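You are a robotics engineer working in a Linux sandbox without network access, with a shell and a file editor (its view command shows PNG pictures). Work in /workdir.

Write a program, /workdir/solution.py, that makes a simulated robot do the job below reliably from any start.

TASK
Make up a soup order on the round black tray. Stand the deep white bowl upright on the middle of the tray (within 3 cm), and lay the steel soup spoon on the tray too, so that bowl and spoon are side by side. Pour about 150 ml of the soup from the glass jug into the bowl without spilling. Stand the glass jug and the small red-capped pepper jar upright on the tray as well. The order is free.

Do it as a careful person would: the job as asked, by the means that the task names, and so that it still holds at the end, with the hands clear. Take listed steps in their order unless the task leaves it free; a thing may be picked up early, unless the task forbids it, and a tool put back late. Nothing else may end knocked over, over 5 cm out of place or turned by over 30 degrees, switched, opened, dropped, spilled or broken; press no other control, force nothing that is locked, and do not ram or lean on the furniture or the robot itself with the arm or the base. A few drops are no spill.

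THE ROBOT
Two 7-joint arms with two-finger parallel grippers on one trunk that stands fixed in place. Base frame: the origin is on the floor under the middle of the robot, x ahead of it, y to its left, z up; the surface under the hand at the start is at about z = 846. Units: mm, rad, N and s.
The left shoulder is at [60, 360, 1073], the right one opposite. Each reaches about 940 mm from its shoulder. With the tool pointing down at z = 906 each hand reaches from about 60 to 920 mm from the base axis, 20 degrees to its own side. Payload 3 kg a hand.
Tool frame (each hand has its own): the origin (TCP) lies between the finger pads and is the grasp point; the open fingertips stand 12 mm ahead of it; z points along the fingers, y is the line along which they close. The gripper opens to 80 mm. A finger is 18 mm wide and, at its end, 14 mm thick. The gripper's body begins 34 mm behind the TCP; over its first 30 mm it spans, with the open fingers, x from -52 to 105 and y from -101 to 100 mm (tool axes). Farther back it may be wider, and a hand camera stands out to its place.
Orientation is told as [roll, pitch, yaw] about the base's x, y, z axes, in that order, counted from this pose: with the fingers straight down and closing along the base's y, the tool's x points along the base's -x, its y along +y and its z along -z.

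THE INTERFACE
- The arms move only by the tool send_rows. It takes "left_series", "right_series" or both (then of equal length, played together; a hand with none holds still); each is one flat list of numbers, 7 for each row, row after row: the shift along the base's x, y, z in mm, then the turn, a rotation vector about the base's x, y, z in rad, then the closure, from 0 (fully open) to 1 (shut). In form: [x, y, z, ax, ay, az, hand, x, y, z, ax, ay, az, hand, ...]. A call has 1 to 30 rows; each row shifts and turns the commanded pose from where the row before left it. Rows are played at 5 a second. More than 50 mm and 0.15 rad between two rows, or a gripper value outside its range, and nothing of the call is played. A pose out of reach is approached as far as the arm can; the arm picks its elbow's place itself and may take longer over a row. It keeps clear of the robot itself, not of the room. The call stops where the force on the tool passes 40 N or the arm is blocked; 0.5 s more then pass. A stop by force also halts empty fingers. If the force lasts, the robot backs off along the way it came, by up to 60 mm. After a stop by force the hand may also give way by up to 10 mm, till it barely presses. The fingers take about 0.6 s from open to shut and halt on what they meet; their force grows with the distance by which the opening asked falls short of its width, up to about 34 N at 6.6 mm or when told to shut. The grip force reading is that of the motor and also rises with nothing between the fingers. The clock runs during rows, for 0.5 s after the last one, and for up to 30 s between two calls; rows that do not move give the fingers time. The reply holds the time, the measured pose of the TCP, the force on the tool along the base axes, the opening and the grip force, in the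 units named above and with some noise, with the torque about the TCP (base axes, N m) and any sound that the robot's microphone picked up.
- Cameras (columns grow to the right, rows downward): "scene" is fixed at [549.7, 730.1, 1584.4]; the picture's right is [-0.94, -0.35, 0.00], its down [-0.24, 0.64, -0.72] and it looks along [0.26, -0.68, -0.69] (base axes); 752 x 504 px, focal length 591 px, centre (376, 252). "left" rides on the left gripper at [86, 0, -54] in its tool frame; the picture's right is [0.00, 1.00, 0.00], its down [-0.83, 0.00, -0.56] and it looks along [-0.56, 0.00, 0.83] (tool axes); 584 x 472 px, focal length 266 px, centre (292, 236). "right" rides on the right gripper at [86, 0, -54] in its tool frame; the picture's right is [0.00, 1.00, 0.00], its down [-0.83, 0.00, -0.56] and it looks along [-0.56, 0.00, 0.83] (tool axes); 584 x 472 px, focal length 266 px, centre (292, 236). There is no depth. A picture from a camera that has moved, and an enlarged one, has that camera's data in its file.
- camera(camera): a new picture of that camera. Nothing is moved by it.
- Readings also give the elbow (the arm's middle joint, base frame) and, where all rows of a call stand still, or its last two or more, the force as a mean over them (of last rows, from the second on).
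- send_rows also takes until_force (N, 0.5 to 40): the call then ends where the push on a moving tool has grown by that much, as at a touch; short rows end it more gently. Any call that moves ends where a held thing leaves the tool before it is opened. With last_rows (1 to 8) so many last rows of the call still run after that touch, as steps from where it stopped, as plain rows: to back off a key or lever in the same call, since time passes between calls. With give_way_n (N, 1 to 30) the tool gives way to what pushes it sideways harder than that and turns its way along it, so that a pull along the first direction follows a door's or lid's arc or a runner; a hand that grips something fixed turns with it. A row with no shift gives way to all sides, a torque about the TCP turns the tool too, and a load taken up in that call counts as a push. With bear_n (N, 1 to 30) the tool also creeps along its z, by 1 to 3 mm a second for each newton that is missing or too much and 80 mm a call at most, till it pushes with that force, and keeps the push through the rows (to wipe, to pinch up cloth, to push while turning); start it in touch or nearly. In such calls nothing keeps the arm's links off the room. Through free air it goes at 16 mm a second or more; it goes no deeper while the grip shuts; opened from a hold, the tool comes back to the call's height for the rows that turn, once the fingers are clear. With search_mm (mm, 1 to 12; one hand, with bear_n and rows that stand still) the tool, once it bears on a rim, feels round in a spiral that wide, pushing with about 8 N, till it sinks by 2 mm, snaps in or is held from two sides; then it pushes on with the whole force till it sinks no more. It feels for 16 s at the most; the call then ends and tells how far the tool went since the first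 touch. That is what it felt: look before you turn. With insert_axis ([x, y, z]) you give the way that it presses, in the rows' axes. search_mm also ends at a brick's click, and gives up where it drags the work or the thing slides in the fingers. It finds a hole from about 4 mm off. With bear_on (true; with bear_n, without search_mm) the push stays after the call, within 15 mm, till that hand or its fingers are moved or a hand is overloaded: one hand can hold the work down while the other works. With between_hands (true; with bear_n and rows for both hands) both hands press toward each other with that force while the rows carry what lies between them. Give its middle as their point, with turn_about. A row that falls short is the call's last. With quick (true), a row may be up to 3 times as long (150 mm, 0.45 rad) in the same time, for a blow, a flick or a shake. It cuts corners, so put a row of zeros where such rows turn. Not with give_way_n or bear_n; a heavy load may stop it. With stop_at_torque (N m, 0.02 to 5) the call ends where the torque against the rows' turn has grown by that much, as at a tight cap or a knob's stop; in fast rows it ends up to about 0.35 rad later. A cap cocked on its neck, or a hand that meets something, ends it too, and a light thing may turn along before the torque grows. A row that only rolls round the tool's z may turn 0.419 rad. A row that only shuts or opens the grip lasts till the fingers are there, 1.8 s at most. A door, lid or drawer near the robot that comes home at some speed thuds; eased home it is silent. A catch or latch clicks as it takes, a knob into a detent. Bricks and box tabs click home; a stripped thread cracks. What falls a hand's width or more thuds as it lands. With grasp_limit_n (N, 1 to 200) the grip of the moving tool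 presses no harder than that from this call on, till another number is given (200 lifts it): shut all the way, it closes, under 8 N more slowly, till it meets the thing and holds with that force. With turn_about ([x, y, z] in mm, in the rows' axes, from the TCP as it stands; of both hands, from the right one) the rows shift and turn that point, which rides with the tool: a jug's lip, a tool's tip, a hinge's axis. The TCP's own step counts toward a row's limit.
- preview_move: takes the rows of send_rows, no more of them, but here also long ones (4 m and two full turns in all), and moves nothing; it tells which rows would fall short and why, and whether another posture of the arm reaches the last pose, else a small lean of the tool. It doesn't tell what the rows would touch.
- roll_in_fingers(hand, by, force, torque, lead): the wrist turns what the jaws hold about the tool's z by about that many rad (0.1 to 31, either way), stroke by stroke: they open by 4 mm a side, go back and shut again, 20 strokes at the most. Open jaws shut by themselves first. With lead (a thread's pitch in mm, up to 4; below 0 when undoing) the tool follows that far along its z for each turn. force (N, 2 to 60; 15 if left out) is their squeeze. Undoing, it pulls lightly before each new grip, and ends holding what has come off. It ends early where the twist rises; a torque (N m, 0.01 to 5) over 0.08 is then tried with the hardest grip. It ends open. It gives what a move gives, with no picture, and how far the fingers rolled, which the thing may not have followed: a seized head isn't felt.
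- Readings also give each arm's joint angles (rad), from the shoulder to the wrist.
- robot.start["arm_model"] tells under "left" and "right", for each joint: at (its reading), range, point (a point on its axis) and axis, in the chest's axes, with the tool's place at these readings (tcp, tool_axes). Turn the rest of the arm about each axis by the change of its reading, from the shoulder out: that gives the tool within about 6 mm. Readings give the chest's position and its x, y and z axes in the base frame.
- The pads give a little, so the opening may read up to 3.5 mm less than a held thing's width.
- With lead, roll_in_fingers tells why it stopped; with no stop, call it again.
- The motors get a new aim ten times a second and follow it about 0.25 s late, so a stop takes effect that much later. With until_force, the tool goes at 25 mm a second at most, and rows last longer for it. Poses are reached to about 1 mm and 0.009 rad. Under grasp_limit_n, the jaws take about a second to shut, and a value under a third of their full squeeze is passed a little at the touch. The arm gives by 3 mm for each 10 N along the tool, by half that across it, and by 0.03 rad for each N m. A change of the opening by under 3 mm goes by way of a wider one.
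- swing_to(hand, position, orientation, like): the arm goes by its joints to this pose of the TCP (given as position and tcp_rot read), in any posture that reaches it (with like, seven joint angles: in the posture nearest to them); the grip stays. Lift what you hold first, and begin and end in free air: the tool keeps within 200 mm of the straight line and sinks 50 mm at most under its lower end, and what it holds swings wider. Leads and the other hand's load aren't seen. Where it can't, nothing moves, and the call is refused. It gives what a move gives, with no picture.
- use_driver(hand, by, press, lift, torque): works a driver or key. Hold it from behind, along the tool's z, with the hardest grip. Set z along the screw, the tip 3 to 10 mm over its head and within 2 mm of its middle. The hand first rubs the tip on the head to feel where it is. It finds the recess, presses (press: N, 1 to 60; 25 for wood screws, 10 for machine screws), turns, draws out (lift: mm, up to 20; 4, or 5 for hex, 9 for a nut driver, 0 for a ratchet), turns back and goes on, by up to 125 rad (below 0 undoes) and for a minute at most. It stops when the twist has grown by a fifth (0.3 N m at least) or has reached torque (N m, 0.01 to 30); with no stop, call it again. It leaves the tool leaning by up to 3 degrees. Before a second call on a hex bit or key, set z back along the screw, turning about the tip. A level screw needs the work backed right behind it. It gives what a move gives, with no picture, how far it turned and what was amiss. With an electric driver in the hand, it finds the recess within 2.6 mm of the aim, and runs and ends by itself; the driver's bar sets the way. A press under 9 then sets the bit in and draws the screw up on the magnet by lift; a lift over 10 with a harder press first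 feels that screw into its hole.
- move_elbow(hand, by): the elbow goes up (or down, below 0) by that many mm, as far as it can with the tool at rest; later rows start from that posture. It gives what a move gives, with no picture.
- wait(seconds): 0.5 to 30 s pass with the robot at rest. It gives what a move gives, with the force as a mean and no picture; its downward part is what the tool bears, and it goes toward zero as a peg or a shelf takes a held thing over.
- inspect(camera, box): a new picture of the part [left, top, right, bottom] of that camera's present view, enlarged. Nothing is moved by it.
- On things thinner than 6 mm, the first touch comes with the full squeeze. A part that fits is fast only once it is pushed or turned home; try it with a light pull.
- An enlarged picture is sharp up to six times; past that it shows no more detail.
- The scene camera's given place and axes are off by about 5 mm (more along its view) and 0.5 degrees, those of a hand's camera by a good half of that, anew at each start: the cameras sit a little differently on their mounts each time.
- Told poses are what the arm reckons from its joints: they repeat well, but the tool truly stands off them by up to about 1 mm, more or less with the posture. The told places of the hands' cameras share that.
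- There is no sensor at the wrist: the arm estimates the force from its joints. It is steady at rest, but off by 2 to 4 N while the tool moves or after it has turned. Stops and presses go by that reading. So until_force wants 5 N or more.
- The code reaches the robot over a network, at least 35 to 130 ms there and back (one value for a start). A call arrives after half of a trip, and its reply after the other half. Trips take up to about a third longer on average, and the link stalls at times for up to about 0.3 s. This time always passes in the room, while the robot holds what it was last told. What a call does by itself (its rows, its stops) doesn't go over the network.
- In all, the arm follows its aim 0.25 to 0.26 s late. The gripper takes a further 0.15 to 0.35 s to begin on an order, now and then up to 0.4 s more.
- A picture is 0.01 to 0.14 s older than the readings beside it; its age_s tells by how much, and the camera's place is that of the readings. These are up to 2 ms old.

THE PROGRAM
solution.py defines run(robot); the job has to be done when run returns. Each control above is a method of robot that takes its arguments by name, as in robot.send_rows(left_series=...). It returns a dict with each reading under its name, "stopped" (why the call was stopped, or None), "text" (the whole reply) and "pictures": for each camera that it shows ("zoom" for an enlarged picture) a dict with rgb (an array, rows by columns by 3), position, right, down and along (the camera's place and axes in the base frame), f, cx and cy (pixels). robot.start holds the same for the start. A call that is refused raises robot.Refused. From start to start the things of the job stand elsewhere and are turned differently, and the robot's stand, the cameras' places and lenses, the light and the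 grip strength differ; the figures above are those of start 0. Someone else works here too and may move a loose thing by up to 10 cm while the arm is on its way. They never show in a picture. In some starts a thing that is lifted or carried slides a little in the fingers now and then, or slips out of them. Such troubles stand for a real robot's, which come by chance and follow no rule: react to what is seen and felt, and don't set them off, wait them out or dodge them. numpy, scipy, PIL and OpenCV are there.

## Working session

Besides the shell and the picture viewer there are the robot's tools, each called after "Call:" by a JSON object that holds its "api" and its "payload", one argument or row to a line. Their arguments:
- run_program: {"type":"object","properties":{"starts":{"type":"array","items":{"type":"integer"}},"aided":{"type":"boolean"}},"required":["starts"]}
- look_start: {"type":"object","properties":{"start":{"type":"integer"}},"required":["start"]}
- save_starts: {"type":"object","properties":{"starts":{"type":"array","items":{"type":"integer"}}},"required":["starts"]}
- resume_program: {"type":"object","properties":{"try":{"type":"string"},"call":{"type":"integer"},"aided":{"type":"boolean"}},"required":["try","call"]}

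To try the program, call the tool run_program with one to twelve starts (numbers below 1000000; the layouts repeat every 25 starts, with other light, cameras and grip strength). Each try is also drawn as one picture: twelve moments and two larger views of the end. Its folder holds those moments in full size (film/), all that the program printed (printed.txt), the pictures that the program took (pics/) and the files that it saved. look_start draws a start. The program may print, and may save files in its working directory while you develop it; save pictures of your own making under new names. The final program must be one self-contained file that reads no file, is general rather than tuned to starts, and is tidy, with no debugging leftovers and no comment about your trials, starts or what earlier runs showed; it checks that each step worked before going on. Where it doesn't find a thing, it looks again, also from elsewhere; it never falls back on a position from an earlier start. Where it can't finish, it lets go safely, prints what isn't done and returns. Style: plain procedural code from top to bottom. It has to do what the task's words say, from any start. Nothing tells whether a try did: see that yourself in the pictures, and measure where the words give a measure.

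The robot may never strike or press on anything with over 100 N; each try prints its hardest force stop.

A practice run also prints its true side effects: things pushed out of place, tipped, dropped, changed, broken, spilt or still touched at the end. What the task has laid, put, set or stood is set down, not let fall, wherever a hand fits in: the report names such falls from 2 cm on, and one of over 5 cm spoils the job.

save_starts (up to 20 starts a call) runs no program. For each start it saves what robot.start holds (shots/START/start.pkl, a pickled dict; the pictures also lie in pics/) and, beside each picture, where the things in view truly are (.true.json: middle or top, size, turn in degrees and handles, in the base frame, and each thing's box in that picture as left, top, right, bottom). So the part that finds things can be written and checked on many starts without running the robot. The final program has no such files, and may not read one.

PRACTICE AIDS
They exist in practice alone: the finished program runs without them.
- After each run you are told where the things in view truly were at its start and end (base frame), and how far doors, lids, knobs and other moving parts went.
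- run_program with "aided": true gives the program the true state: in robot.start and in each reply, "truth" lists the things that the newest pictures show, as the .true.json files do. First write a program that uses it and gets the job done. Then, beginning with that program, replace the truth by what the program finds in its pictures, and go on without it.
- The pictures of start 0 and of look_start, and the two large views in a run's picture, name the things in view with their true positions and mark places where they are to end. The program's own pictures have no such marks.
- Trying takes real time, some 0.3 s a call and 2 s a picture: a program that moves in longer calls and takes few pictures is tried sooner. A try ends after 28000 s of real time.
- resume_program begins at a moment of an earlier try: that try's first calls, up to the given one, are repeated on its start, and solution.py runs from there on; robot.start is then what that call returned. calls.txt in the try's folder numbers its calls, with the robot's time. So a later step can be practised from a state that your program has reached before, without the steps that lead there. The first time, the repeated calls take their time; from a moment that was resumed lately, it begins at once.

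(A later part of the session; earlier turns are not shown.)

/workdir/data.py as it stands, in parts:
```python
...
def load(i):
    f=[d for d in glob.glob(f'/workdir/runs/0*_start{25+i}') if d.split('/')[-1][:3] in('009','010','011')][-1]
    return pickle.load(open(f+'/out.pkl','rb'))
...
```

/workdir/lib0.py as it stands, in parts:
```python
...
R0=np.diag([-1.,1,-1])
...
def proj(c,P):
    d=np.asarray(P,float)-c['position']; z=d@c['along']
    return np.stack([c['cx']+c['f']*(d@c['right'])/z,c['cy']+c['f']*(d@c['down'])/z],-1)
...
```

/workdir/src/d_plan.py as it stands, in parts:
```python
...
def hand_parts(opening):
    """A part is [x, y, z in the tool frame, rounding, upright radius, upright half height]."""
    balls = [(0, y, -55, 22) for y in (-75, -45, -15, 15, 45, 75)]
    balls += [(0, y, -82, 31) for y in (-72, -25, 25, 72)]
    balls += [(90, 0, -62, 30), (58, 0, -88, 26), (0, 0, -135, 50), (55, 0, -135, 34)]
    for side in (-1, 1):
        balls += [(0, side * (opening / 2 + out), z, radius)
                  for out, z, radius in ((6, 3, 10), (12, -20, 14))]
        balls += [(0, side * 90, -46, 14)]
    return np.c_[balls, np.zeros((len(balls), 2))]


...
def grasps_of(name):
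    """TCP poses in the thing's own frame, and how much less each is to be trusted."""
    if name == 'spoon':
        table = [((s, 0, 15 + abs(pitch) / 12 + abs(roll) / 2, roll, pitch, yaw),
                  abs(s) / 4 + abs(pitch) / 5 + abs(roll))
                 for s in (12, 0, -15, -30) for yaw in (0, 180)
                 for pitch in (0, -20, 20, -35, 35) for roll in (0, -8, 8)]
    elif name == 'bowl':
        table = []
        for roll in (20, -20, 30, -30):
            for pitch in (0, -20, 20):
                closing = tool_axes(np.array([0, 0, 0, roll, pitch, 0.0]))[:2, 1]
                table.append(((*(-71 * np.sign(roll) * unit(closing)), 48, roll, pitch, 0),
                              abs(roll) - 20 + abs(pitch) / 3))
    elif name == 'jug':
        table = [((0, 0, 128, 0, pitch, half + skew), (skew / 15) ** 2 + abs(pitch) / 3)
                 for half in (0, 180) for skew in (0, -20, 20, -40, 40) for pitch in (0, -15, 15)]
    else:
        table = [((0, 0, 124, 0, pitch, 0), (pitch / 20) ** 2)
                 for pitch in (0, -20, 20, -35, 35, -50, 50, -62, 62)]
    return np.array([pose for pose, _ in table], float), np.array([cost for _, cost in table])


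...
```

Call:
{"api": "run_program", "payload": {
  "starts": [52,55,56,58,60,62,64,65,68,69,72,74],
  "aided": true
}}

```text
start 52: the program ran to its end; ended at 234 s after 137 calls; force stops 0; side effects: none; picture: runs/013_start52/film.png
truly, at the start (base frame, mm): deep bowl middle [855.0, -46.0, 883.0], turned -90.0 degrees; round serving tray middle [670.0, -305.0, 859.0], turned -90.0 degrees; soup spoon middle [601.0, 44.0, 858.0], turned -73.0 degrees; small glass jug middle [598.0, 239.0, 924.0], turned -55.0 degrees; spice jar middle [719.0, 32.0, 917.0], turned 97.0 degrees; sandwich press switch middle [699.0, 240.0, 878.0], turned to -7.0 degrees (shut -7.0, open 7.0); sandwich press plate middle [813.0, 350.0, 943.0], turned to -0.0 degrees (shut 0.0, open 100.0); sandwich press middle [836.0, 350.0, 884.0], turned -90.0 degrees; side plate middle [971.0, 251.0, 1388.0], turned -90.0 degrees; side plate middle [969.0, 249.0, 1397.0], turned -90.0 degrees; side plate middle [970.0, 249.0, 1406.0], turned -90.0 degrees; side plate middle [969.0, 250.0, 1415.0], turned -91.0 degrees; side plate middle [970.0, 251.0, 1424.0], turned -90.0 degrees; side plate middle [969.0, 249.0, 1433.0], turned -90.0 degrees; side plate middle [969.0, 251.0, 1442.0], turned -90.0 degrees
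truly, at the end (base frame, mm): deep bowl middle [682.0, -318.0, 891.0], turned -112.0 degrees; round serving tray middle [670.0, -305.0, 859.0], turned -90.0 degrees; soup spoon middle [671.0, -428.0, 866.0], turned 180.0 degrees; small glass jug middle [569.0, -230.0, 932.0], turned 44.0 degrees; spice jar middle [697.0, -179.0, 925.0], turned 97.0 degrees
truly, parts that move: sandwich press switch turns from -7 (shut) to 7 (open) degrees: -7 at the start, -7 to -7 on the way, -7 at the end; sandwich press plate turns from 0 (shut) to 100 (open) degrees: -0 at the start, -0 to -0 on the way, -0 at the end; fridge counter right door turns from 0 (shut) to 105 (open) degrees: 0 at the start, 0 to 0 on the way, 0 at the end; fridge counter cutlery drawer slides from 0 (shut) to 344 (open) mm: 0 at the start, 0 to 0 on the way, 0 at the end; fridge counter power button slides from 0 (shut) to 4 (open) mm: -0 at the start, -0 to -0 on the way, -0 at the end; toaster browning dial turns from 0 (shut) to 250 (open) degrees: 100 at the start, 100 to 100 on the way, 100 at the end

start 55: the program ran to its end; ended at 254 s after 137 calls; force stops 0; side effects: none; picture: runs/013_start55/film.png
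truly, at the start (base frame, mm): deep bowl middle [938.0, 70.0, 883.0], turned 166.0 degrees; round serving tray middle [670.0, -255.0, 859.0], turned -90.0 degrees; soup spoon middle [698.0, 21.0, 858.0], turned 9.0 degrees; small glass jug middle [614.0, 284.0, 924.0], turned -77.0 degrees; spice jar middle [752.0, 173.0, 917.0], turned -131.0 degrees; sandwich press switch middle [699.0, 290.0, 878.0], turned to -7.0 degrees (shut -7.0, open 7.0); sandwich press plate middle [813.0, 400.0, 943.0], turned to -0.0 degrees (shut 0.0, open 100.0); sandwich press middle [836.0, 400.0, 884.0], turned -90.0 degrees; oblong plate middle [971.0, -250.0, 1053.0], turned -89.0 degrees; oblong plate middle [973.0, -247.0, 1042.0], turned -89.0 degrees; oblong plate middle [973.0, -250.0, 1032.0], turned -89.0 degrees; oblong plate middle [973.0, -247.0, 1021.0], turned -91.0 degrees; oblong plate middle [970.0, -249.0, 1010.0], turned -91.0 degrees; oblong plate middle [974.0, -247.0, 1000.0], turned -91.0 degrees; oblong plate middle [973.0, -248.0, 989.0], turned -91.0 degrees
truly, at the end (base frame, mm): deep bowl middle [674.0, -272.0, 891.0], turned 143.0 degrees; round serving tray middle [670.0, -255.0, 859.0], turned -90.0 degrees; soup spoon middle [670.0, -378.0, 866.0], turned 0.0 degrees; small glass jug middle [570.0, -178.0, 932.0], turned 49.0 degrees; spice jar middle [698.0, -130.0, 925.0], turned -130.0 degrees; toaster browning dial middle [672.0, 770.0, 888.0], turned to 100.0 degrees (shut 0.0, open 250.0)
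truly, parts that move: sandwich press switch turns from -7 (shut) to 7 (open) degrees: -7 at the start, -7 to -7 on the way, -7 at the end; sandwich press plate turns from 0 (shut) to 100 (open) degrees: -0 at the start, -0 to -0 on the way, -0 at the end; fridge counter cutlery drawer slides from 0 (shut) to 344 (open) mm: 0 at the start, 0 to 0 on the way, 0 at the end; fridge counter power button slides from 0 (shut) to 4 (open) mm: -0 at the start, -0 to -0 on the way, -0 at the end; toaster browning dial turns from 0 (shut) to 250 (open) degrees: 100 at the start, 100 to 100 on the way, 100 at the end

start 56: the program ran to its end; ended at 259 s after 137 calls; force stops 0; side effects: none; picture: runs/013_start56/film.png
truly, at the start (base frame, mm): deep bowl middle [855.0, 54.0, 883.0], turned -90.0 degrees; round serving tray middle [670.0, -205.0, 859.0], turned -90.0 degrees; soup spoon middle [641.0, 33.0, 858.0], turned -6.0 degrees; small glass jug middle [592.0, 437.0, 924.0], turned 127.0 degrees; spice jar middle [631.0, 124.0, 917.0], turned -97.0 degrees; sandwich press switch middle [699.0, 340.0, 878.0], turned to -7.0 degrees (shut -7.0, open 7.0); sandwich press plate middle [813.0, 450.0, 943.0], turned to -0.0 degrees (shut 0.0, open 100.0)
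truly, at the end (base frame, mm): deep bowl middle [671.0, -211.0, 891.0], turned -97.0 degrees; round serving tray middle [670.0, -205.0, 859.0], turned -90.0 degrees; soup spoon middle [670.0, -327.0, 866.0], turned -2.0 degrees; small glass jug middle [567.0, -126.0, 932.0], turned 54.0 degrees; spice jar middle [697.0, -80.0, 925.0], turned -98.0 degrees; sandwich press switch middle [699.0, 340.0, 878.0], turned to -7.0 degrees (shut -7.0, open 7.0)
truly, parts that move: sandwich press switch turns from -7 (shut) to 7 (open) degrees: -7 at the start, -7 to -7 on the way, -7 at the end; sandwich press plate turns from 0 (shut) to 100 (open) degrees: -0 at the start, -0 to -0 on the way, -0 at the end; fridge counter cutlery drawer slides from 0 (shut) to 344 (open) mm: 0 at the start, 0 to 0 on the way, 0 at the end; fridge counter defrost button slides from 0 (shut) to 4 (open) mm: -0 at the start, -0 to -0 on the way, -0 at the end; fridge counter power button slides from 0 (shut) to 4 (open) mm: -0 at the start, -0 to -0 on the way, -0 at the end

start 58: the program ran to its end; ended at 244 s after 137 calls; force stops 0; side effects: none; picture: runs/013_start58/film.png
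truly, at the start (base frame, mm): deep bowl middle [922.0, 52.0, 883.0], turned -2.0 degrees; round serving tray middle [670.0, -255.0, 859.0], turned -90.0 degrees; soup spoon middle [687.0, 128.0, 858.0], turned -110.0 degrees; small glass jug middle [594.0, 327.0, 924.0], turned 107.0 degrees; spice jar middle [571.0, 118.0, 917.0], turned 82.0 degrees; sandwich press switch middle [699.0, 290.0, 878.0], turned to -7.0 degrees (shut -7.0, open 7.0)
truly, at the end (base frame, mm): deep bowl middle [680.0, -253.0, 891.0], turned 7.0 degrees; round serving tray middle [670.0, -255.0, 859.0], turned -90.0 degrees; soup spoon middle [670.0, -379.0, 866.0], turned 179.0 degrees; small glass jug middle [568.0, -179.0, 932.0], turned 48.0 degrees; spice jar middle [698.0, -131.0, 925.0], turned 82.0 degrees
truly, parts that move: sandwich press switch turns from -7 (shut) to 7 (open) degrees: -7 at the start, -7 to -7 on the way, -7 at the end; sandwich press plate turns from 0 (shut) to 100 (open) degrees: -0 at the start, -0 to -0 on the way, -0 at the end; fridge counter cutlery drawer slides from 0 (shut) to 344 (open) mm: 0 at the start, 0 to 0 on the way, 0 at the end; fridge counter right door turns from 0 (shut) to 105 (open) degrees: 0 at the start, 0 to 0 on the way, 0 at the end; fridge counter power button slides from 0 (shut) to 4 (open) mm: -0 at the start, -0 to -0 on the way, -0 at the end; toaster browning dial turns from 0 (shut) to 250 (open) degrees: 100 at the start, 100 to 100 on the way, 100 at the end

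start 60: the program ran to its end; ended at 269 s after 137 calls; force stops 0; side effects: none; picture: runs/013_start60/film.png
truly, at the start (base frame, mm): deep bowl middle [862.0, 165.0, 883.0], turned -64.0 degrees; round serving tray middle [670.0, -205.0, 859.0], turned -90.0 degrees; soup spoon middle [650.0, 85.0, 858.0], turned -90.0 degrees; small glass jug middle [630.0, 239.0, 924.0], turned -90.0 degrees; spice jar middle [620.0, 340.0, 918.0], turned 97.0 degrees; sandwich press switch middle [699.0, 340.0, 878.0], turned to -7.0 degrees (shut -7.0, open 7.0); sandwich press plate middle [813.0, 450.0, 943.0], turned to -0.0 degrees (shut 0.0, open 100.0)
truly, at the end (base frame, mm): deep bowl middle [677.0, -199.0, 891.0], turned -68.0 degrees; round serving tray middle [670.0, -205.0, 859.0], turned -90.0 degrees; soup spoon middle [672.0, -329.0, 866.0], turned 0.0 degrees; small glass jug middle [569.0, -126.0, 932.0], turned 54.0 degrees; spice jar middle [698.0, -80.0, 925.0], turned 128.0 degrees
truly, parts that move: sandwich press switch turns from -7 (shut) to 7 (open) degrees: -7 at the start, -7 to -7 on the way, -7 at the end; sandwich press plate turns from 0 (shut) to 100 (open) degrees: -0 at the start, -0 to -0 on the way, -0 at the end; wall power strip switch turns from -12 (shut) to 12 (open) degrees: 12 at the start, 12 to 12 on the way, 12 at the end; fridge counter cutlery drawer slides from 0 (shut) to 344 (open) mm: 0 at the start, 0 to 0 on the way, 0 at the end; fridge counter defrost button slides from 0 (shut) to 4 (open) mm: -0 at the start, -0 to -0 on the way, -0 at the end; fridge counter power button slides from 0 (shut) to 4 (open) mm: -0 at the start, -0 to -0 on the way, -0 at the end; dishwasher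 power button slides from 0 (shut) to 4 (open) mm: -0 at the start, -0 to -0 on the way, -0 at the end

start 62: the program ran to its end; ended at 298 s after 171 calls; force stops 0; side effects: none; picture: runs/013_start62/film.png
truly, at the start (base frame, mm): deep bowl middle [855.0, 4.0, 883.0], turned -90.0 degrees; round serving tray middle [670.0, -255.0, 859.0], turned -90.0 degrees; soup spoon middle [665.0, 60.0, 858.0], turned 36.0 degrees; small glass jug middle [601.0, 334.0, 924.0], turned -90.0 degrees; spice jar middle [573.0, 220.0, 917.0], turned -171.0 degrees; sandwich press switch middle [699.0, 290.0, 878.0], turned to -7.0 degrees (shut -7.0, open 7.0); sandwich press plate middle [813.0, 400.0, 943.0], turned to -0.0 degrees (shut 0.0, open 100.0)
truly, at the end (base frame, mm): deep bowl middle [685.0, -255.0, 891.0], turned -83.0 degrees; round serving tray middle [670.0, -255.0, 859.0], turned -90.0 degrees; soup spoon middle [669.0, -380.0, 866.0], turned 0.0 degrees; small glass jug middle [569.0, -180.0, 932.0], turned 49.0 degrees; spice jar middle [696.0, -130.0, 925.0], turned -172.0 degrees
truly, parts that move: sandwich press switch turns from -7 (shut) to 7 (open) degrees: -7 at the start, -7 to -7 on the way, -7 at the end; sandwich press plate turns from 0 (shut) to 100 (open) degrees: -0 at the start, -0 to -0 on the way, -0 at the end; fridge counter cutlery drawer slides from 0 (shut) to 344 (open) mm: 0 at the start, 0 to 0 on the way, 0 at the end; fridge counter power button slides from 0 (shut) to 4 (open) mm: -0 at the start, -0 to -0 on the way, -0 at the end; toaster browning dial turns from 0 (shut) to 250 (open) degrees: 100 at the start, 100 to 100 on the way, 100 at the end
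The spoon did not arrive.
The spoon is not where it was.

start 64: the program ran to its end; ended at 245 s after 137 calls; force stops 0; side effects: none; picture: runs/013_start64/film.png
truly, at the start (base frame, mm): deep bowl middle [855.0, 54.0, 883.0], turned -90.0 degrees; round serving tray middle [670.0, -205.0, 859.0], turned -90.0 degrees; soup spoon middle [629.0, 104.0, 858.0], turned -42.0 degrees; small glass jug middle [593.0, 439.0, 924.0], turned -156.0 degrees; spice jar middle [912.0, 235.0, 917.0], turned -68.0 degrees; oblong plate middle [971.0, -200.0, 1053.0], turned -89.0 degrees; oblong plate middle [973.0, -197.0, 1042.0], turned -89.0 degrees; oblong plate middle [973.0, -200.0, 1032.0], turned -89.0 degrees; oblong plate middle [973.0, -197.0, 1021.0], turned -91.0 degrees; oblong plate middle [970.0, -199.0, 1010.0], turned -91.0 degrees; oblong plate middle [974.0, -197.0, 1000.0], turned -91.0 degrees; oblong plate middle [973.0, -198.0, 989.0], turned -91.0 degrees; sandwich press switch middle [699.0, 340.0, 878.0], turned to -7.0 degrees (shut -7.0, open 7.0); oblong plate middle [973.0, -198.0, 979.0], turned -91.0 degrees; fridge counter cutlery drawer middle [689.0, -158.0, 728.0], slid to 0.0 (shut 0.0, open 344.0); oblong plate middle [973.0, -199.0, 968.0], turned -90.0 degrees
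truly, at the end (base frame, mm): deep bowl middle [689.0, -212.0, 891.0], turned -83.0 degrees; round serving tray middle [670.0, -205.0, 859.0], turned -90.0 degrees; soup spoon middle [667.0, -328.0, 866.0], turned 0.0 degrees; small glass jug middle [570.0, -131.0, 932.0], turned 59.0 degrees; spice jar middle [696.0, -80.0, 925.0], turned -68.0 degrees
truly, parts that move: sandwich press switch turns from -7 (shut) to 7 (open) degrees: -7 at the start, -7 to -7 on the way, -7 at the end; fridge counter cutlery drawer slides from 0 (shut) to 344 (open) mm: 0 at the start, 0 to 0 on the way, 0 at the end; sandwich press plate turns from 0 (shut) to 100 (open) degrees: -0 at the start, -0 to -0 on the way, -0 at the end; fridge counter right door turns from 0 (shut) to 105 (open) degrees: 0 at the start, 0 to 0 on the way, 0 at the end; toaster browning dial turns from 0 (shut) to 250 (open) degrees: 100 at the start, 100 to 100 on the way, 100 at the end; toaster lever slides from 0 (shut) to 76 (open) mm: -0 at the start, -0 to -0 on the way, -0 at the end; fridge counter power button slides from 0 (shut) to 4 (open) mm: -0 at the start, -0 to -0 on the way, -0 at the end; dishwasher power button slides from 0 (shut) to 4 (open) mm: -0 at the start, -0 to -0 on the way, -0 at the end

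start 65: the program ran to its end; ended at 258 s after 140 calls; force stops 0; side effects: none; picture: runs/013_start65/film.png
truly, at the start (base frame, mm): deep bowl middle [962.0, 109.0, 883.0], turned -88.0 degrees; round serving tray middle [670.0, -205.0, 859.0], turned -90.0 degrees; soup spoon middle [736.0, 89.0, 858.0], turned -137.0 degrees; small glass jug middle [598.0, 273.0, 924.0], turned 104.0 degrees; spice jar middle [746.0, 217.0, 917.0], turned 99.0 degrees; sandwich press switch middle [699.0, 340.0, 878.0], turned to -7.0 degrees (shut -7.0, open 7.0); sandwich press plate middle [813.0, 450.0, 943.0], turned to -0.0 degrees (shut 0.0, open 100.0); sandwich press middle [836.0, 450.0, 884.0], turned -90.0 degrees; oblong plate middle [971.0, -200.0, 1053.0], turned -89.0 degrees; oblong plate middle [973.0, -197.0, 1042.0], turned -89.0 degrees; oblong plate middle [973.0, -200.0, 1032.0], turned -89.0 degrees; oblong plate middle [973.0, -197.0, 1021.0], turned -91.0 degrees; side plate middle [971.0, 351.0, 1388.0], turned -90.0 degrees; oblong plate middle [970.0, -199.0, 1010.0], turned -91.0 degrees; side plate middle [969.0, 349.0, 1397.0], turned -90.0 degrees; side plate middle [970.0, 349.0, 1406.0], turned -90.0 degrees
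truly, at the end (base frame, mm): deep bowl middle [679.0, -205.0, 891.0], turned -83.0 degrees; round serving tray middle [670.0, -205.0, 859.0], turned -90.0 degrees; soup spoon middle [670.0, -328.0, 866.0], turned 0.0 degrees; small glass jug middle [568.0, -128.0, 932.0], turned 54.0 degrees; spice jar middle [698.0, -80.0, 925.0], turned 99.0 degrees; sandwich press switch middle [699.0, 340.0, 878.0], turned to -7.0 degrees (shut -7.0, open 7.0)
truly, parts that move: sandwich press switch turns from -7 (shut) to 7 (open) degrees: -7 at the start, -7 to -7 on the way, -7 at the end; sandwich press plate turns from 0 (shut) to 100 (open) degrees: -0 at the start, -0 to -0 on the way, -0 at the end; fridge counter cutlery drawer slides from 0 (shut) to 344 (open) mm: 0 at the start, 0 to 0 on the way, 0 at the end; fridge counter power button slides from 0 (shut) to 4 (open) mm: -0 at the start, -0 to -0 on the way, -0 at the end; dishwasher power button slides from 0 (shut) to 4 (open) mm: -0 at the start, -0 to -0 on the way, -0 at the end

start 68: the program ran to its end; ended at 262 s after 139 calls; force stops 0; side effects: none; picture: runs/013_start68/film.png
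truly, at the start (base frame, mm): deep bowl middle [855.0, 204.0, 883.0], turned -90.0 degrees; round serving tray middle [670.0, -55.0, 859.0], turned -90.0 degrees; soup spoon middle [598.0, 264.0, 858.0], turned -45.0 degrees; small glass jug middle [613.0, 427.0, 924.0], turned -98.0 degrees; spice jar middle [942.0, 366.0, 917.0], turned 88.0 degrees
truly, at the end (base frame, mm): deep bowl middle [669.0, -61.0, 891.0], turned -97.0 degrees; round serving tray middle [670.0, -55.0, 859.0], turned -90.0 degrees; soup spoon middle [638.0, -175.0, 866.0], turned -15.0 degrees; small glass jug middle [565.0, 23.0, 932.0], turned 67.0 degrees; spice jar middle [697.0, 72.0, 925.0], turned 13.0 degrees; dishwasher power button middle [519.0, -646.0, 818.0], slid to -0.0 (shut 0.0, open 4.0); dishwasher start button middle [519.0, -686.0, 818.0], slid to -0.0 (shut 0.0, open 4.0); dishwasher drain button middle [519.0, -726.0, 818.0], slid to -0.0 (shut 0.0, open 4.0)
truly, parts that move: sandwich press plate turns from 0 (shut) to 100 (open) degrees: -0 at the start, -0 to -0 on the way, -0 at the end; dishwasher power button slides from 0 (shut) to 4 (open) mm: -0 at the start, -0 to -0 on the way, -0 at the end; dishwasher start button slides from 0 (shut) to 4 (open) mm: -0 at the start, -0 to -0 on the way, -0 at the end; dishwasher drain button slides from 0 (shut) to 4 (open) mm: -0 at the start, -0 to -0 on the way, -0 at the end; fridge counter cutlery drawer slides from 0 (shut) to 344 (open) mm: 0 at the start, 0 to 0 on the way, 0 at the end; fridge counter right door turns from 0 (shut) to 105 (open) degrees: 0 at the start, 0 to 0 on the way, 0 at the end; sandwich press switch turns from -7 (shut) to 7 (open) degrees: -7 at the start, -7 to -7 on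 the way, -7 at the end; fridge counter power button slides from 0 (shut) to 4 (open) mm: -0 at the start, -0 to -0 on the way, -0 at the end

start 69: the program ran to its end; ended at 326 s after 183 calls; force stops 0; side effects: none; picture: runs/013_start69/film.png
truly, at the start (base frame, mm): deep bowl middle [909.0, 93.0, 883.0], turned -86.0 degrees; round serving tray middle [720.0, -205.0, 859.0], turned -90.0 degrees; soup spoon middle [669.0, 107.0, 858.0], turned -15.0 degrees; small glass jug middle [683.0, 322.0, 924.0], turned 99.0 degrees; spice jar middle [915.0, 243.0, 917.0], turned -97.0 degrees; sandwich press switch middle [749.0, 340.0, 878.0], turned to -7.0 degrees (shut -7.0, open 7.0)
truly, at the end (base frame, mm): deep bowl middle [734.0, -206.0, 891.0], turned -79.0 degrees; round serving tray middle [720.0, -205.0, 859.0], turned -90.0 degrees; soup spoon middle [717.0, -328.0, 866.0], turned 0.0 degrees; small glass jug middle [619.0, -128.0, 932.0], turned 51.0 degrees; spice jar middle [746.0, -79.0, 925.0], turned -113.0 degrees
truly, parts that move: sandwich press switch turns from -7 (shut) to 7 (open) degrees: -7 at the start, -7 to -7 on the way, -7 at the end; sandwich press plate turns from 0 (shut) to 100 (open) degrees: -0 at the start, -0 to -0 on the way, -0 at the end; fridge counter cutlery drawer slides from 0 (shut) to 344 (open) mm: 0 at the start, 0 to 0 on the way, 0 at the end; fridge counter power button slides from 0 (shut) to 4 (open) mm: -0 at the start, -0 to -0 on the way, -0 at the end
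The spoon is not where it was.
The grip on the jar failed.
The jar did not arrive.

start 72: the program ran to its end; ended at 264 s after 152 calls; force stops 0; side effects: none; picture: runs/013_start72/film.png
truly, at the start (base frame, mm): deep bowl middle [806.0, -141.0, 883.0], turned -1.0 degrees; round serving tray middle [620.0, -505.0, 859.0], turned -90.0 degrees; soup spoon middle [589.0, -153.0, 858.0], turned 3.0 degrees; small glass jug middle [535.0, 33.0, 924.0], turned 97.0 degrees; spice jar middle [951.0, -147.0, 917.0], turned -88.0 degrees; sandwich press switch middle [649.0, 40.0, 878.0], turned to -7.0 degrees (shut -7.0, open 7.0); side plate middle [921.0, 51.0, 1388.0], turned -90.0 degrees; side plate middle [919.0, 49.0, 1397.0], turned -90.0 degrees; sandwich press plate middle [763.0, 150.0, 943.0], turned to -0.0 degrees (shut 0.0, open 100.0); side plate middle [920.0, 49.0, 1406.0], turned -90.0 degrees; side plate middle [919.0, 50.0, 1415.0], turned -91.0 degrees; side plate middle [920.0, 51.0, 1424.0], turned -90.0 degrees; side plate middle [919.0, 49.0, 1433.0], turned -90.0 degrees; side plate middle [919.0, 50.0, 1442.0], turned -90.0 degrees
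truly, at the end (base frame, mm): deep bowl middle [634.0, -516.0, 891.0], turned -7.0 degrees; round serving tray middle [620.0, -505.0, 859.0], turned -90.0 degrees; soup spoon middle [621.0, -629.0, 866.0], turned 0.0 degrees; small glass jug middle [525.0, -433.0, 932.0], turned 21.0 degrees; spice jar middle [654.0, -379.0, 925.0], turned -173.0 degrees
truly, parts that move: sandwich press switch turns from -7 (shut) to 7 (open) degrees: -7 at the start, -7 to -7 on the way, -7 at the end; sandwich press plate turns from 0 (shut) to 100 (open) degrees: -0 at the start, -0 to -0 on the way, -0 at the end; toaster browning dial turns from 0 (shut) to 250 (open) degrees: 100 at the start, 100 to 100 on the way, 100 at the end; fridge counter cutlery drawer slides from 0 (shut) to 344 (open) mm: 0 at the start, 0 to 0 on the way, 0 at the end; fridge counter defrost button slides from 0 (shut) to 4 (open) mm: -0 at the start, -0 to -0 on the way, -0 at the end; fridge counter power button slides from 0 (shut) to 4 (open) mm: -0 at the start, -0 to -0 on the way, -0 at the end
The spoon is not where it was.

start 74: the program ran to its end; ended at 248 s after 138 calls; force stops 0; side effects: none; picture: runs/013_start74/film.png
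truly, at the start (base frame, mm): deep bowl middle [855.0, 4.0, 883.0], turned -90.0 degrees; round serving tray middle [670.0, -255.0, 859.0], turned -90.0 degrees; soup spoon middle [628.0, 52.0, 858.0], turned -178.0 degrees; small glass jug middle [582.0, 303.0, 924.0], turned -94.0 degrees; spice jar middle [579.0, 192.0, 917.0], turned 118.0 degrees; sandwich press switch middle [699.0, 290.0, 878.0], turned to -7.0 degrees (shut -7.0, open 7.0); oblong plate middle [971.0, -250.0, 1053.0], turned -89.0 degrees; oblong plate middle [973.0, -247.0, 1042.0], turned -89.0 degrees; oblong plate middle [973.0, -250.0, 1032.0], turned -89.0 degrees
truly, at the end (base frame, mm): deep bowl middle [685.0, -256.0, 891.0], turned -83.0 degrees; round serving tray middle [670.0, -255.0, 859.0], turned -90.0 degrees; soup spoon middle [670.0, -379.0, 866.0], turned 179.0 degrees; small glass jug middle [569.0, -181.0, 932.0], turned 49.0 degrees; spice jar middle [697.0, -131.0, 925.0], turned 118.0 degrees
truly, parts that move: sandwich press switch turns from -7 (shut) to 7 (open) degrees: -7 at the start, -7 to -7 on the way, -7 at the end; sandwich press plate turns from 0 (shut) to 100 (open) degrees: -0 at the start, -0 to -0 on the way, -0 at the end; fridge counter cutlery drawer slides from 0 (shut) to 344 (open) mm: 0 at the start, 0 to 0 on the way, 0 at the end; fridge counter right door turns from 0 (shut) to 105 (open) degrees: 0 at the start, 0 to 0 on the way, 0 at the end; fridge counter defrost button slides from 0 (shut) to 4 (open) mm: -0 at the start, -0 to -0 on the way, -0 at the end; fridge counter power button slides from 0 (shut) to 4 (open) mm: -0 at the start, -0 to -0 on the way, -0 at the end; toaster browning dial turns from 0 (shut) to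 250 (open) degrees: 100 at the start, 100 to 100 on the way, 100 at the end
```

```bash
cd /workdir; cat > lg.sh <<'E'
sed 's/aim\[[^]]*\] //g; s/q\[[^]]*\]//g; s/the force on the tool changed.*now/TOUCH/; s/send_rows//; s/\[\]//; s/stopped in row/STOP/' | grep -v "camera *$" | cut -c1-${1:-230}
E
grep -A8 -m1 "PLAN spoon" runs/013_start62/log.txt | sh lg.sh;  grep -A3 "PLAN spoon" runs/013_start62/log.txt | sed -n 6,10p | sh lg.sh; grep -A3 -m1 "PLAN spoon" runs/013_start69/log.txt runs/013_start72/log.txt -h | sh lg.sh; grep -A10 -m2 "PLAN jar" runs/013_start69/log.txt | sh lg.sh; grep -c NOREACH runs/013*/log.txt | grep -v :0
```

```text
PLAN spoon right 13 [665.  60. 865.   0.   0.  36.] [ 670. -378.  858.    0.]
11.8  r [665.6, 60.5, 914.1] w38.2 F[1.0, -0.3, 1.4]    
14.7  r [664.7, 59.4, 865.3] w38.2 F[-1.1, 0.2, 0.0]    
15.9  r [664.7, 59.4, 865.5] w7.0 F[-1.0, 0.6, 0.9]    
17.7  r [665.1, 59.8, 901.4] w0.0 F[-0.4, 0.3, -2.2]     spoon[656.0, 52.0, 859.0] y37.0 t1 f850.0
18.9  r [665.1, 59.9, 901.3] w37.9 F[-0.4, 0.2, -1.9]    
20.4  r [664.8, 60.2, 950.4] w37.9 F[-1.7, 0.2, -0.1]    
PLAN spoon right 13 [656.  52. 865.   0.   0.  37.] [ 670. -378.  858.    0.]
41.0  r [655.8, 51.3, 915.0] w37.6 F[-0.3, 2.0, -0.3]     spoon[736.0, 63.0, 858.0] y32.0 t0 f850.0
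--
PLAN spoon right 12 [669. 107. 865.   0.   0. -15.] [ 720. -328.  858.    0.]
12.7  r [668.3, 107.0, 914.8] w37.8 F[-0.1, 1.4, 0.4]     spoon[696.0, 62.0, 858.0] y-21.0 t0 f850.0
--
PLAN spoon right 13 [ 589. -153.  865.    0.    0.    3.] [ 620. -628.  858.    0.]
11.2  r [588.8, -152.8, 914.7] w37.8 F[-1.1, 0.7, -0.2]     spoon[624.0, -195.0, 858.0] y-6.0 t0 f850.0
PLAN jar left 33 [915. 243. 974.   0.  50. 120.] [746.6 -79.8 858.    0. ]
152.4  l [896.0, 277.3, 1007.0] w80.1 F[2.3, -4.4, -1.0]    
155.5  l [912.2, 247.2, 980.1] w80.1 F[1.1, -0.7, 2.6]  STOP 11 (left hand): TOUCH l  
156.9  l [895.6, 276.9, 1004.8] w80.1 F[1.0, -1.2, 0.7]    
RESULT jar l err [168.4 322.8   0. ] tilt 0
163.1  l [420.9, 519.0, 1158.5] w80.1 F[-1.8, 0.8, 1.0]    
166.6  l [679.6, 194.5, 1161.1] w80.1 F[-1.6, 0.6, 0.7]  r [678.2, -206.2, 1160.5] w79.8 F[1.6, 0.9, -1.1]    
--
PLAN jar left 33 [915. 243. 974.   0.  50. 120.] [746.6 -79.8 858.    0. ]
179.8  l [895.4, 276.7, 1005.1] w80.1 F[0.7, -0.2, 1.9]    
182.8  l [914.9, 245.6, 979.2] w80.1 F[-1.3, 1.2, 4.9]    
184.7  l [914.8, 244.9, 979.0] w50.1 F[-0.5, 1.1, 5.0]    
186.4  l [901.2, 241.7, 1001.9] w50.1 F[1.2, -0.7, -1.4]     jar[902.0, 238.0, 940.0] y-97.0 t2 f872.0
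189.6  l [808.2, 58.7, 1006.1] w0.0 F[-0.6, -0.2, -0.3]  STOP 13 (left hand): the held thing left the tool; the commanded pose is now the measured one   jar[851.0, 130.0, 918.0] y-114.0 t0 f850.0
191.0  l [809.0, 60.4, 1005.4] w79.8 F[0.3, -0.3, -0.3]    
193.5  l [800.9, 95.5, 1038.8] w79.8 F[-1.1, -2.2, -1.7]    
```

```bash
cd /workdir; ls runs/013_start69/film runs/012_start50/film | head -30; grep -n "^18[24]" runs/013_start69/log.txt | cut -c1-200; python - <<'E'
import cv2,glob,numpy as np
f=sorted(glob.glob('runs/012_start50/film/*'))
ims=[cv2.imread(x) for x in f]; print([i.shape for i in ims][:2])
a=[cv2.resize(ims[9][30:280,440:752],None,fx=2.5,fy=2.5,interpolation=cv2.INTER_CUBIC),cv2.resize(ims[7][170:420,140:452],None,fx=2.5,fy=2.5,interpolation=cv2.INTER_CUBIC)]
b=[cv2.resize(ims[1][170:420,340:652],None,fx=2.5,fy=2.5,interpolation=cv2.INTER_CUBIC),cv2.resize(ims[10][80:330,380:692],None,fx=2.5,fy=2.5,interpolation=cv2.INTER_CUBIC)]
cv2.imwrite('v/a.png',np.vstack([np.hstack(a),np.hstack(b)]))
E
```

```text
runs/012_start50/film:
00_0s.png
01_21s.png
02_39s.png
03_53s.png
04_73s.png
05_90s.png
06_110s.png
07_134s.png
08_162s.png
09_184s.png
10_221s.png
11_252s.png

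runs/013_start69/film:
00_0s.png
01_21s.png
02_40s.png
03_60s.png
04_85s.png
05_106s.png
06_129s.png
07_156s.png
08_190s.png
09_227s.png
10_276s.png
11_326s.png
118:182.8 send_rows l [914.9, 245.6, 979.2] aim[  0.  50. 120.] w80.1 F[-1.3, 1.2, 4.9] q[-0.   1.   0.1  1.   0.8  0.9  1.6]  [] 
119:184.7 send_rows l [914.8, 244.9, 979.0] aim[  0.  50. 120.] w50.1 F[-0.5, 1.1, 5.0] q[-0.   1.   0.1  1.   0.8  0.9  1.7]  [] 
[(400, 640, 3), (400, 640, 3)]Traceback (most recent call last):
  File "<stdin>", line 6, in <module>
    return _nx.concatenate(arrs, 1, dtype=dtype, casting=casting)
           ~~~~~~~~~~~~~~~^^^^^^^^^^^^^^^^^^^^^^^^^^^^^^^^^^^^^^^
ValueError: all the input array dimensions except for the concatenation axis must match exactly, but along dimension 0, the array at index 0 has size 625 and the array at index 1 has size 575
```

View /workdir/v/a.png

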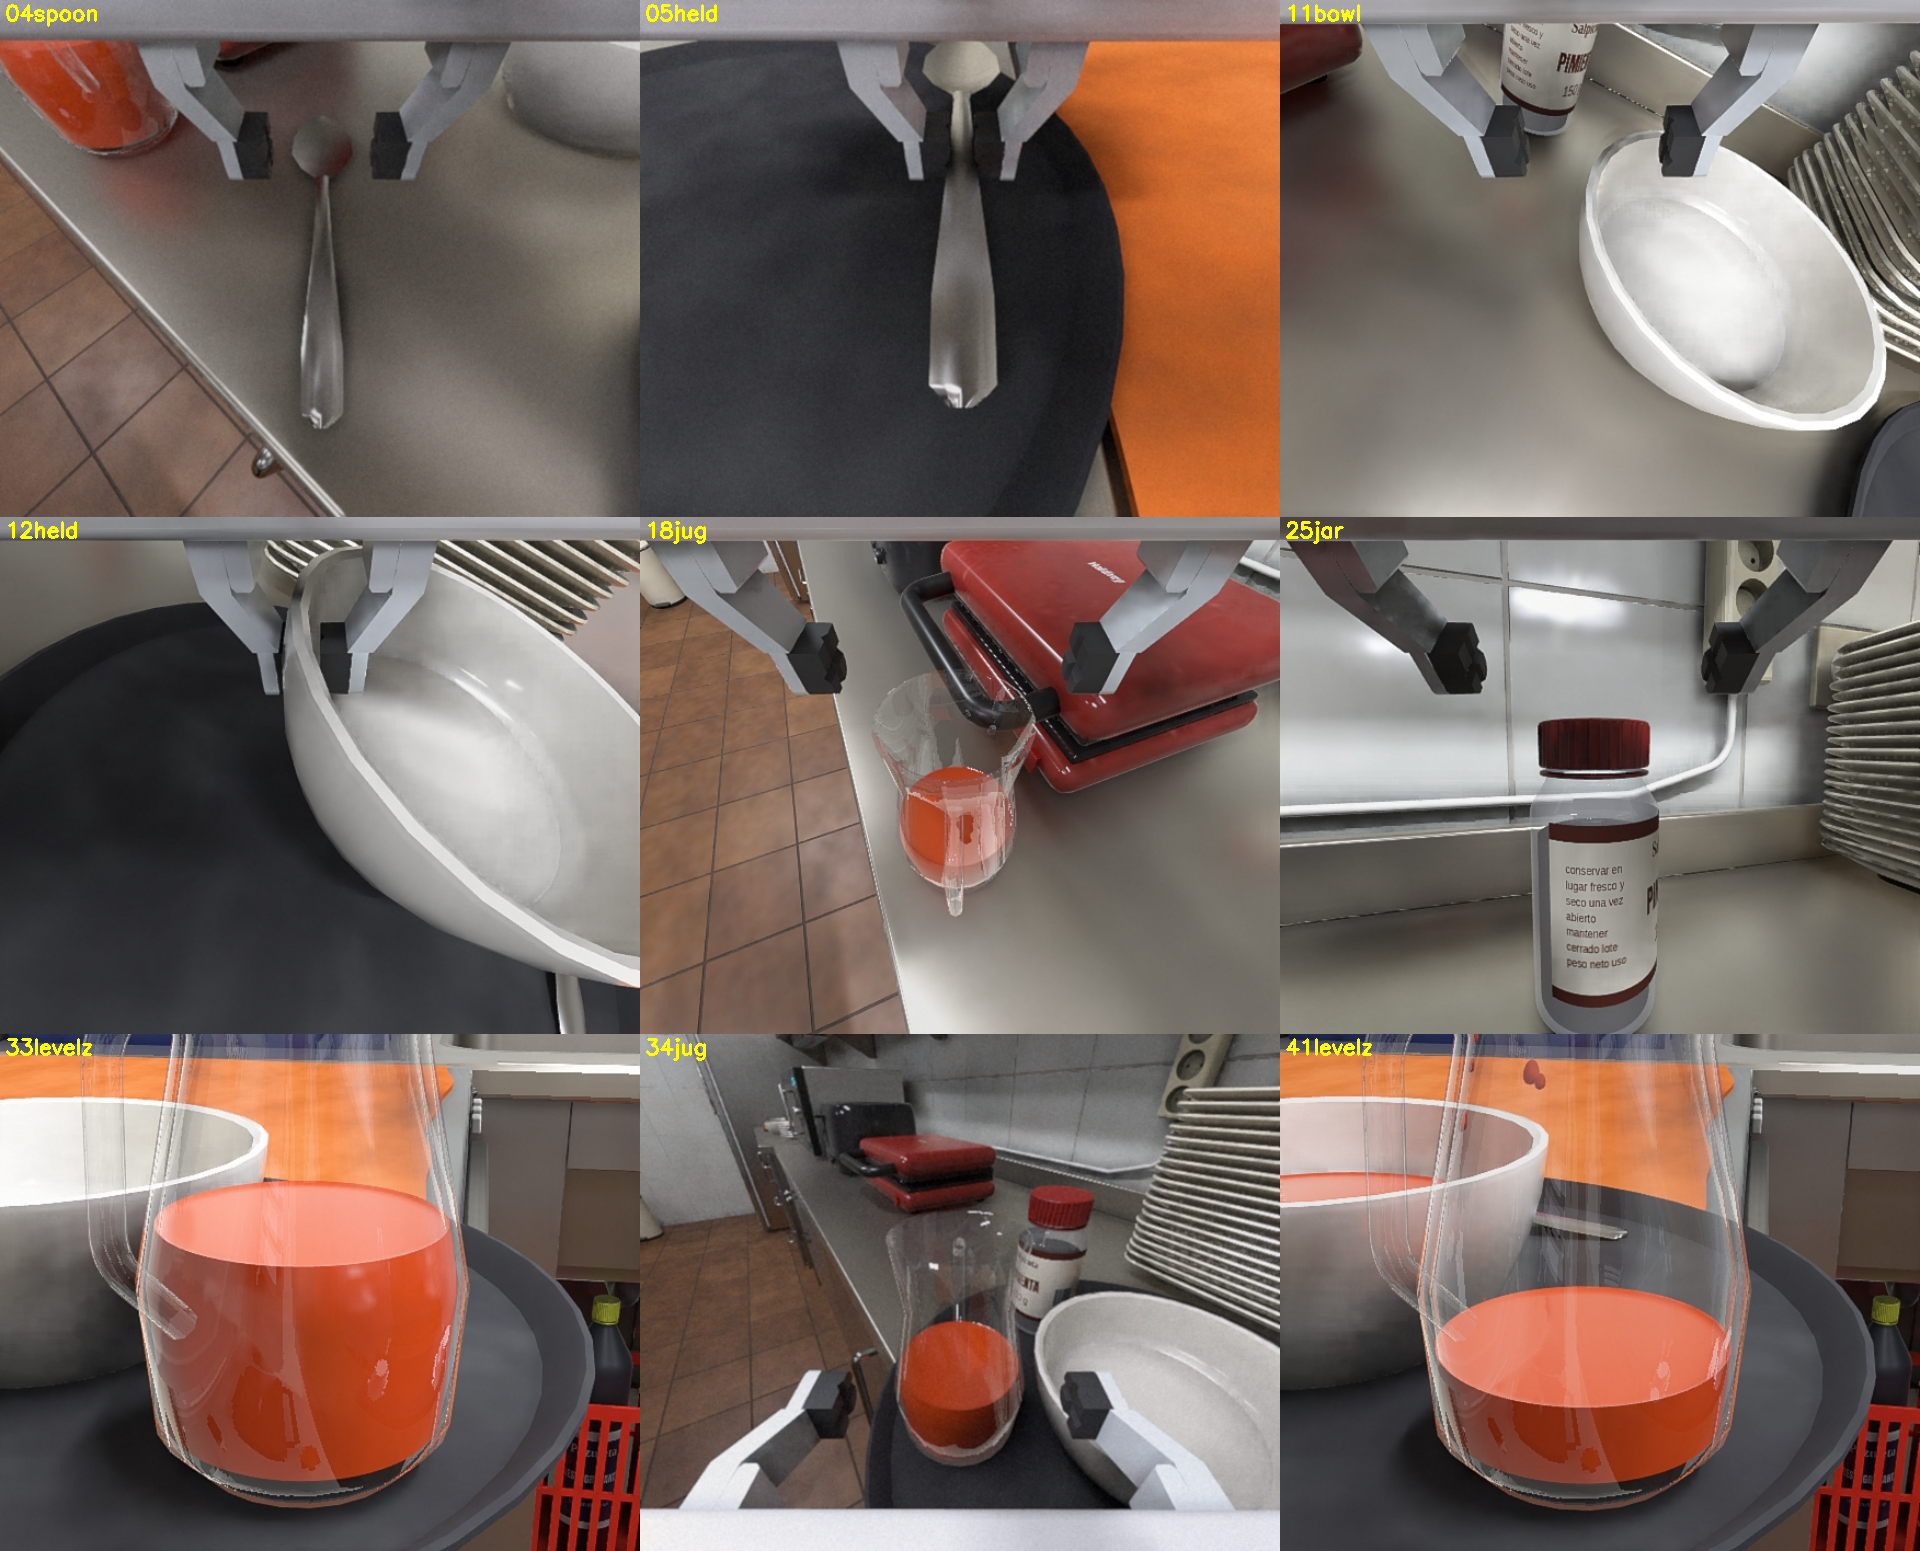

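```bash
cd /workdir; python - <<'E'
import cv2,numpy as np
a=cv2.imread('runs/013_start69/film/07_156s.png'); b=cv2.imread('runs/012_start50/film/09_184s.png')
cv2.imwrite('v/a.png',np.hstack([cv2.resize(a[100:400,80:480],None,fx=2,fy=2,interpolation=cv2.INTER_CUBIC),cv2.resize(b[0:200,440:640],None,fx=3,fy=3,interpolation=cv2.INTER_CUBIC)]))
E
```

```text
(no output)
```

View /workdir/v/a.png

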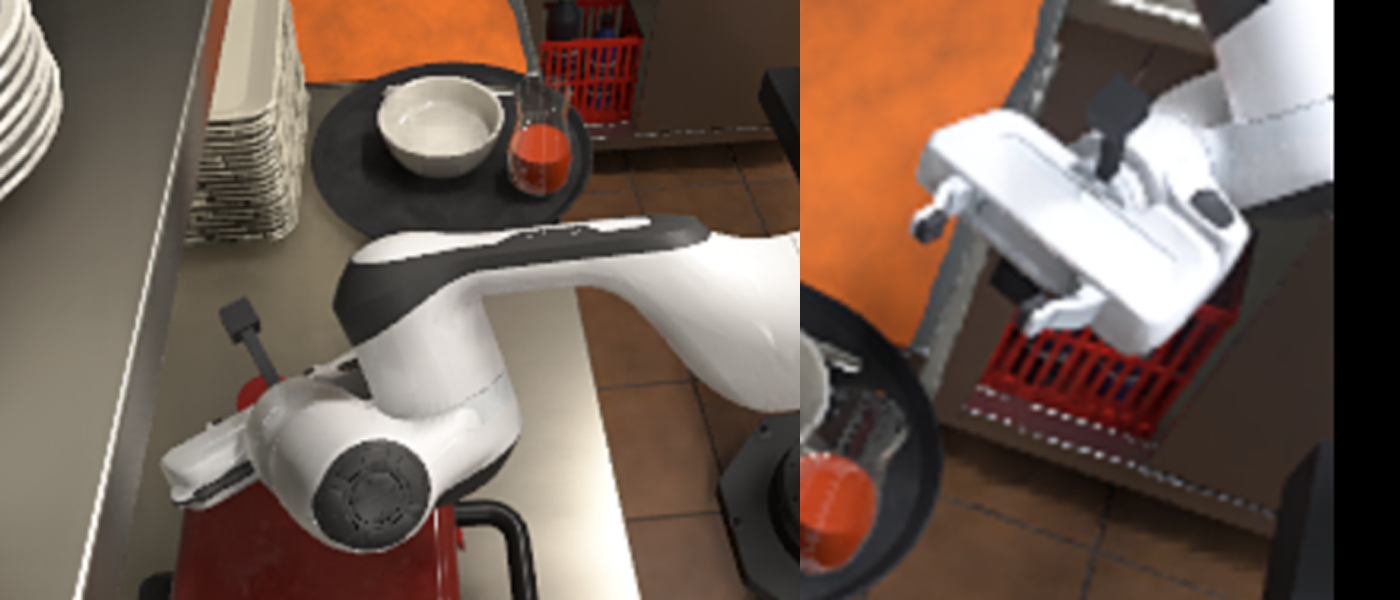

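```bash
cd /workdir; python - <<'E'
import cv2,numpy as np,pickle
from lib0 import *
o=pickle.load(open('runs/008_start11/out.pkl','rb'))
z=[]
for k,p,e in (('p0',[612.3,-231.8,1039.1],[-0.801,1.569,-2.892]),('p64',[599.1,-225.4,1038.8],[-1.573,0.454,2.613])):
    c=o[k]; R=Rot.from_euler('xyz',e).as_matrix()@R0
    im=cv2.resize(c['rgb'][:,:,::-1],None,fx=4,fy=4,interpolation=cv2.INTER_CUBIC)
    for x in (-20,-52):
        q=np.array([[x,-25,-34],[x,25,-34],[x,25,-74],[x,-25,-74]])@R.T+p
        cv2.polylines(im,[(proj(c,q)*4).astype(np.int32)],True,(0,255,0),1)
    u=(proj(c,p)*4).astype(int); z.append(im[max(0,u[1]-250):u[1]+250,u[0]-380:u[0]+380][::-1,::-1])
h=min(a.shape[0] for a in z)
cv2.imwrite('v/a.png',np.hstack([a[-h:] for a in z]))
E
```

```text
(no output)
```

View /workdir/v/a.png

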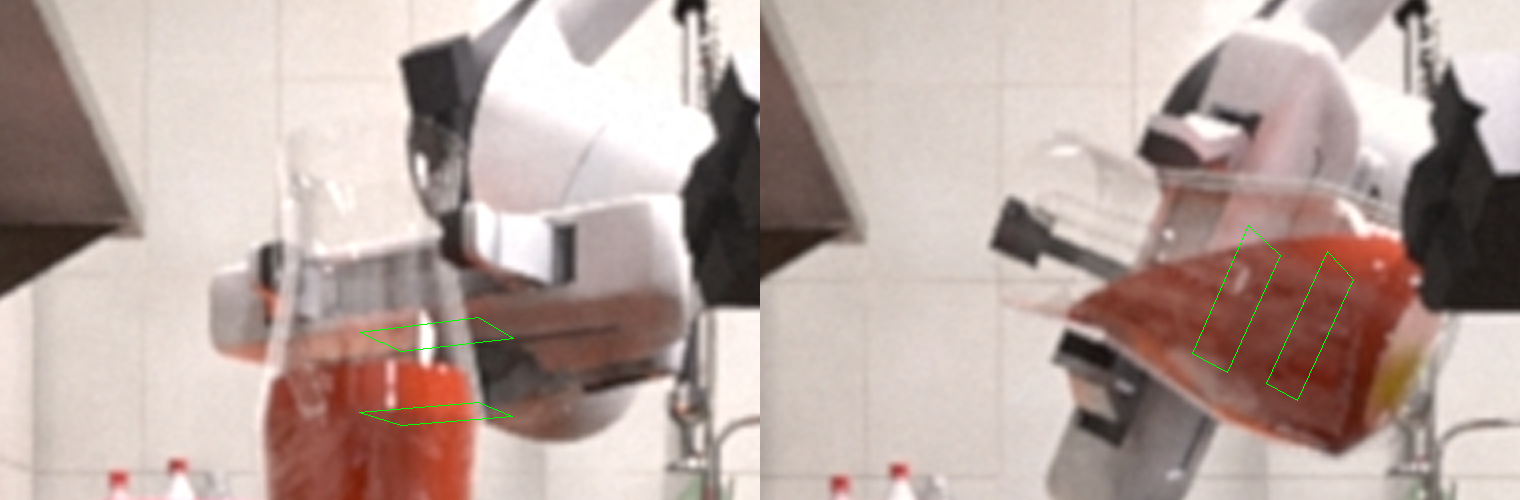

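```bash
cd /workdir; python - <<'E'
s=open('src/d_plan.py').read()
s=s.replace("        balls += [(0, side * 90, -46, 14)]","        balls += [(0, side * 90, -46, 14), (-36, side * 9, -52, 22), (-36, side * 9, -72, 22)]")
s=s.replace("for pitch in (0, -20, 20, -35, 35) for roll","for pitch in (0, -15, 15, 28) for roll").replace("for pitch in (0, -20, 20):","for pitch in (0, -15, 15):")
open('src/d_plan.py','w').write(s)
import cv2,numpy as np,data
z=[]
for i in range(6):
    o=data.load(i)
    for k in ('s0','s3'):
        im=o[k]['rgb'][:,:,::-1]
        z.append(cv2.resize(np.hstack([im[295:405,110:215],im[295:405,369:474]]),None,fx=2.4,fy=2.4,interpolation=cv2.INTER_CUBIC))
cv2.imwrite('v/a.png',np.vstack([np.hstack(z[i:i+3]) for i in range(0,12,3)]))
E
```

```text
(no output)
```

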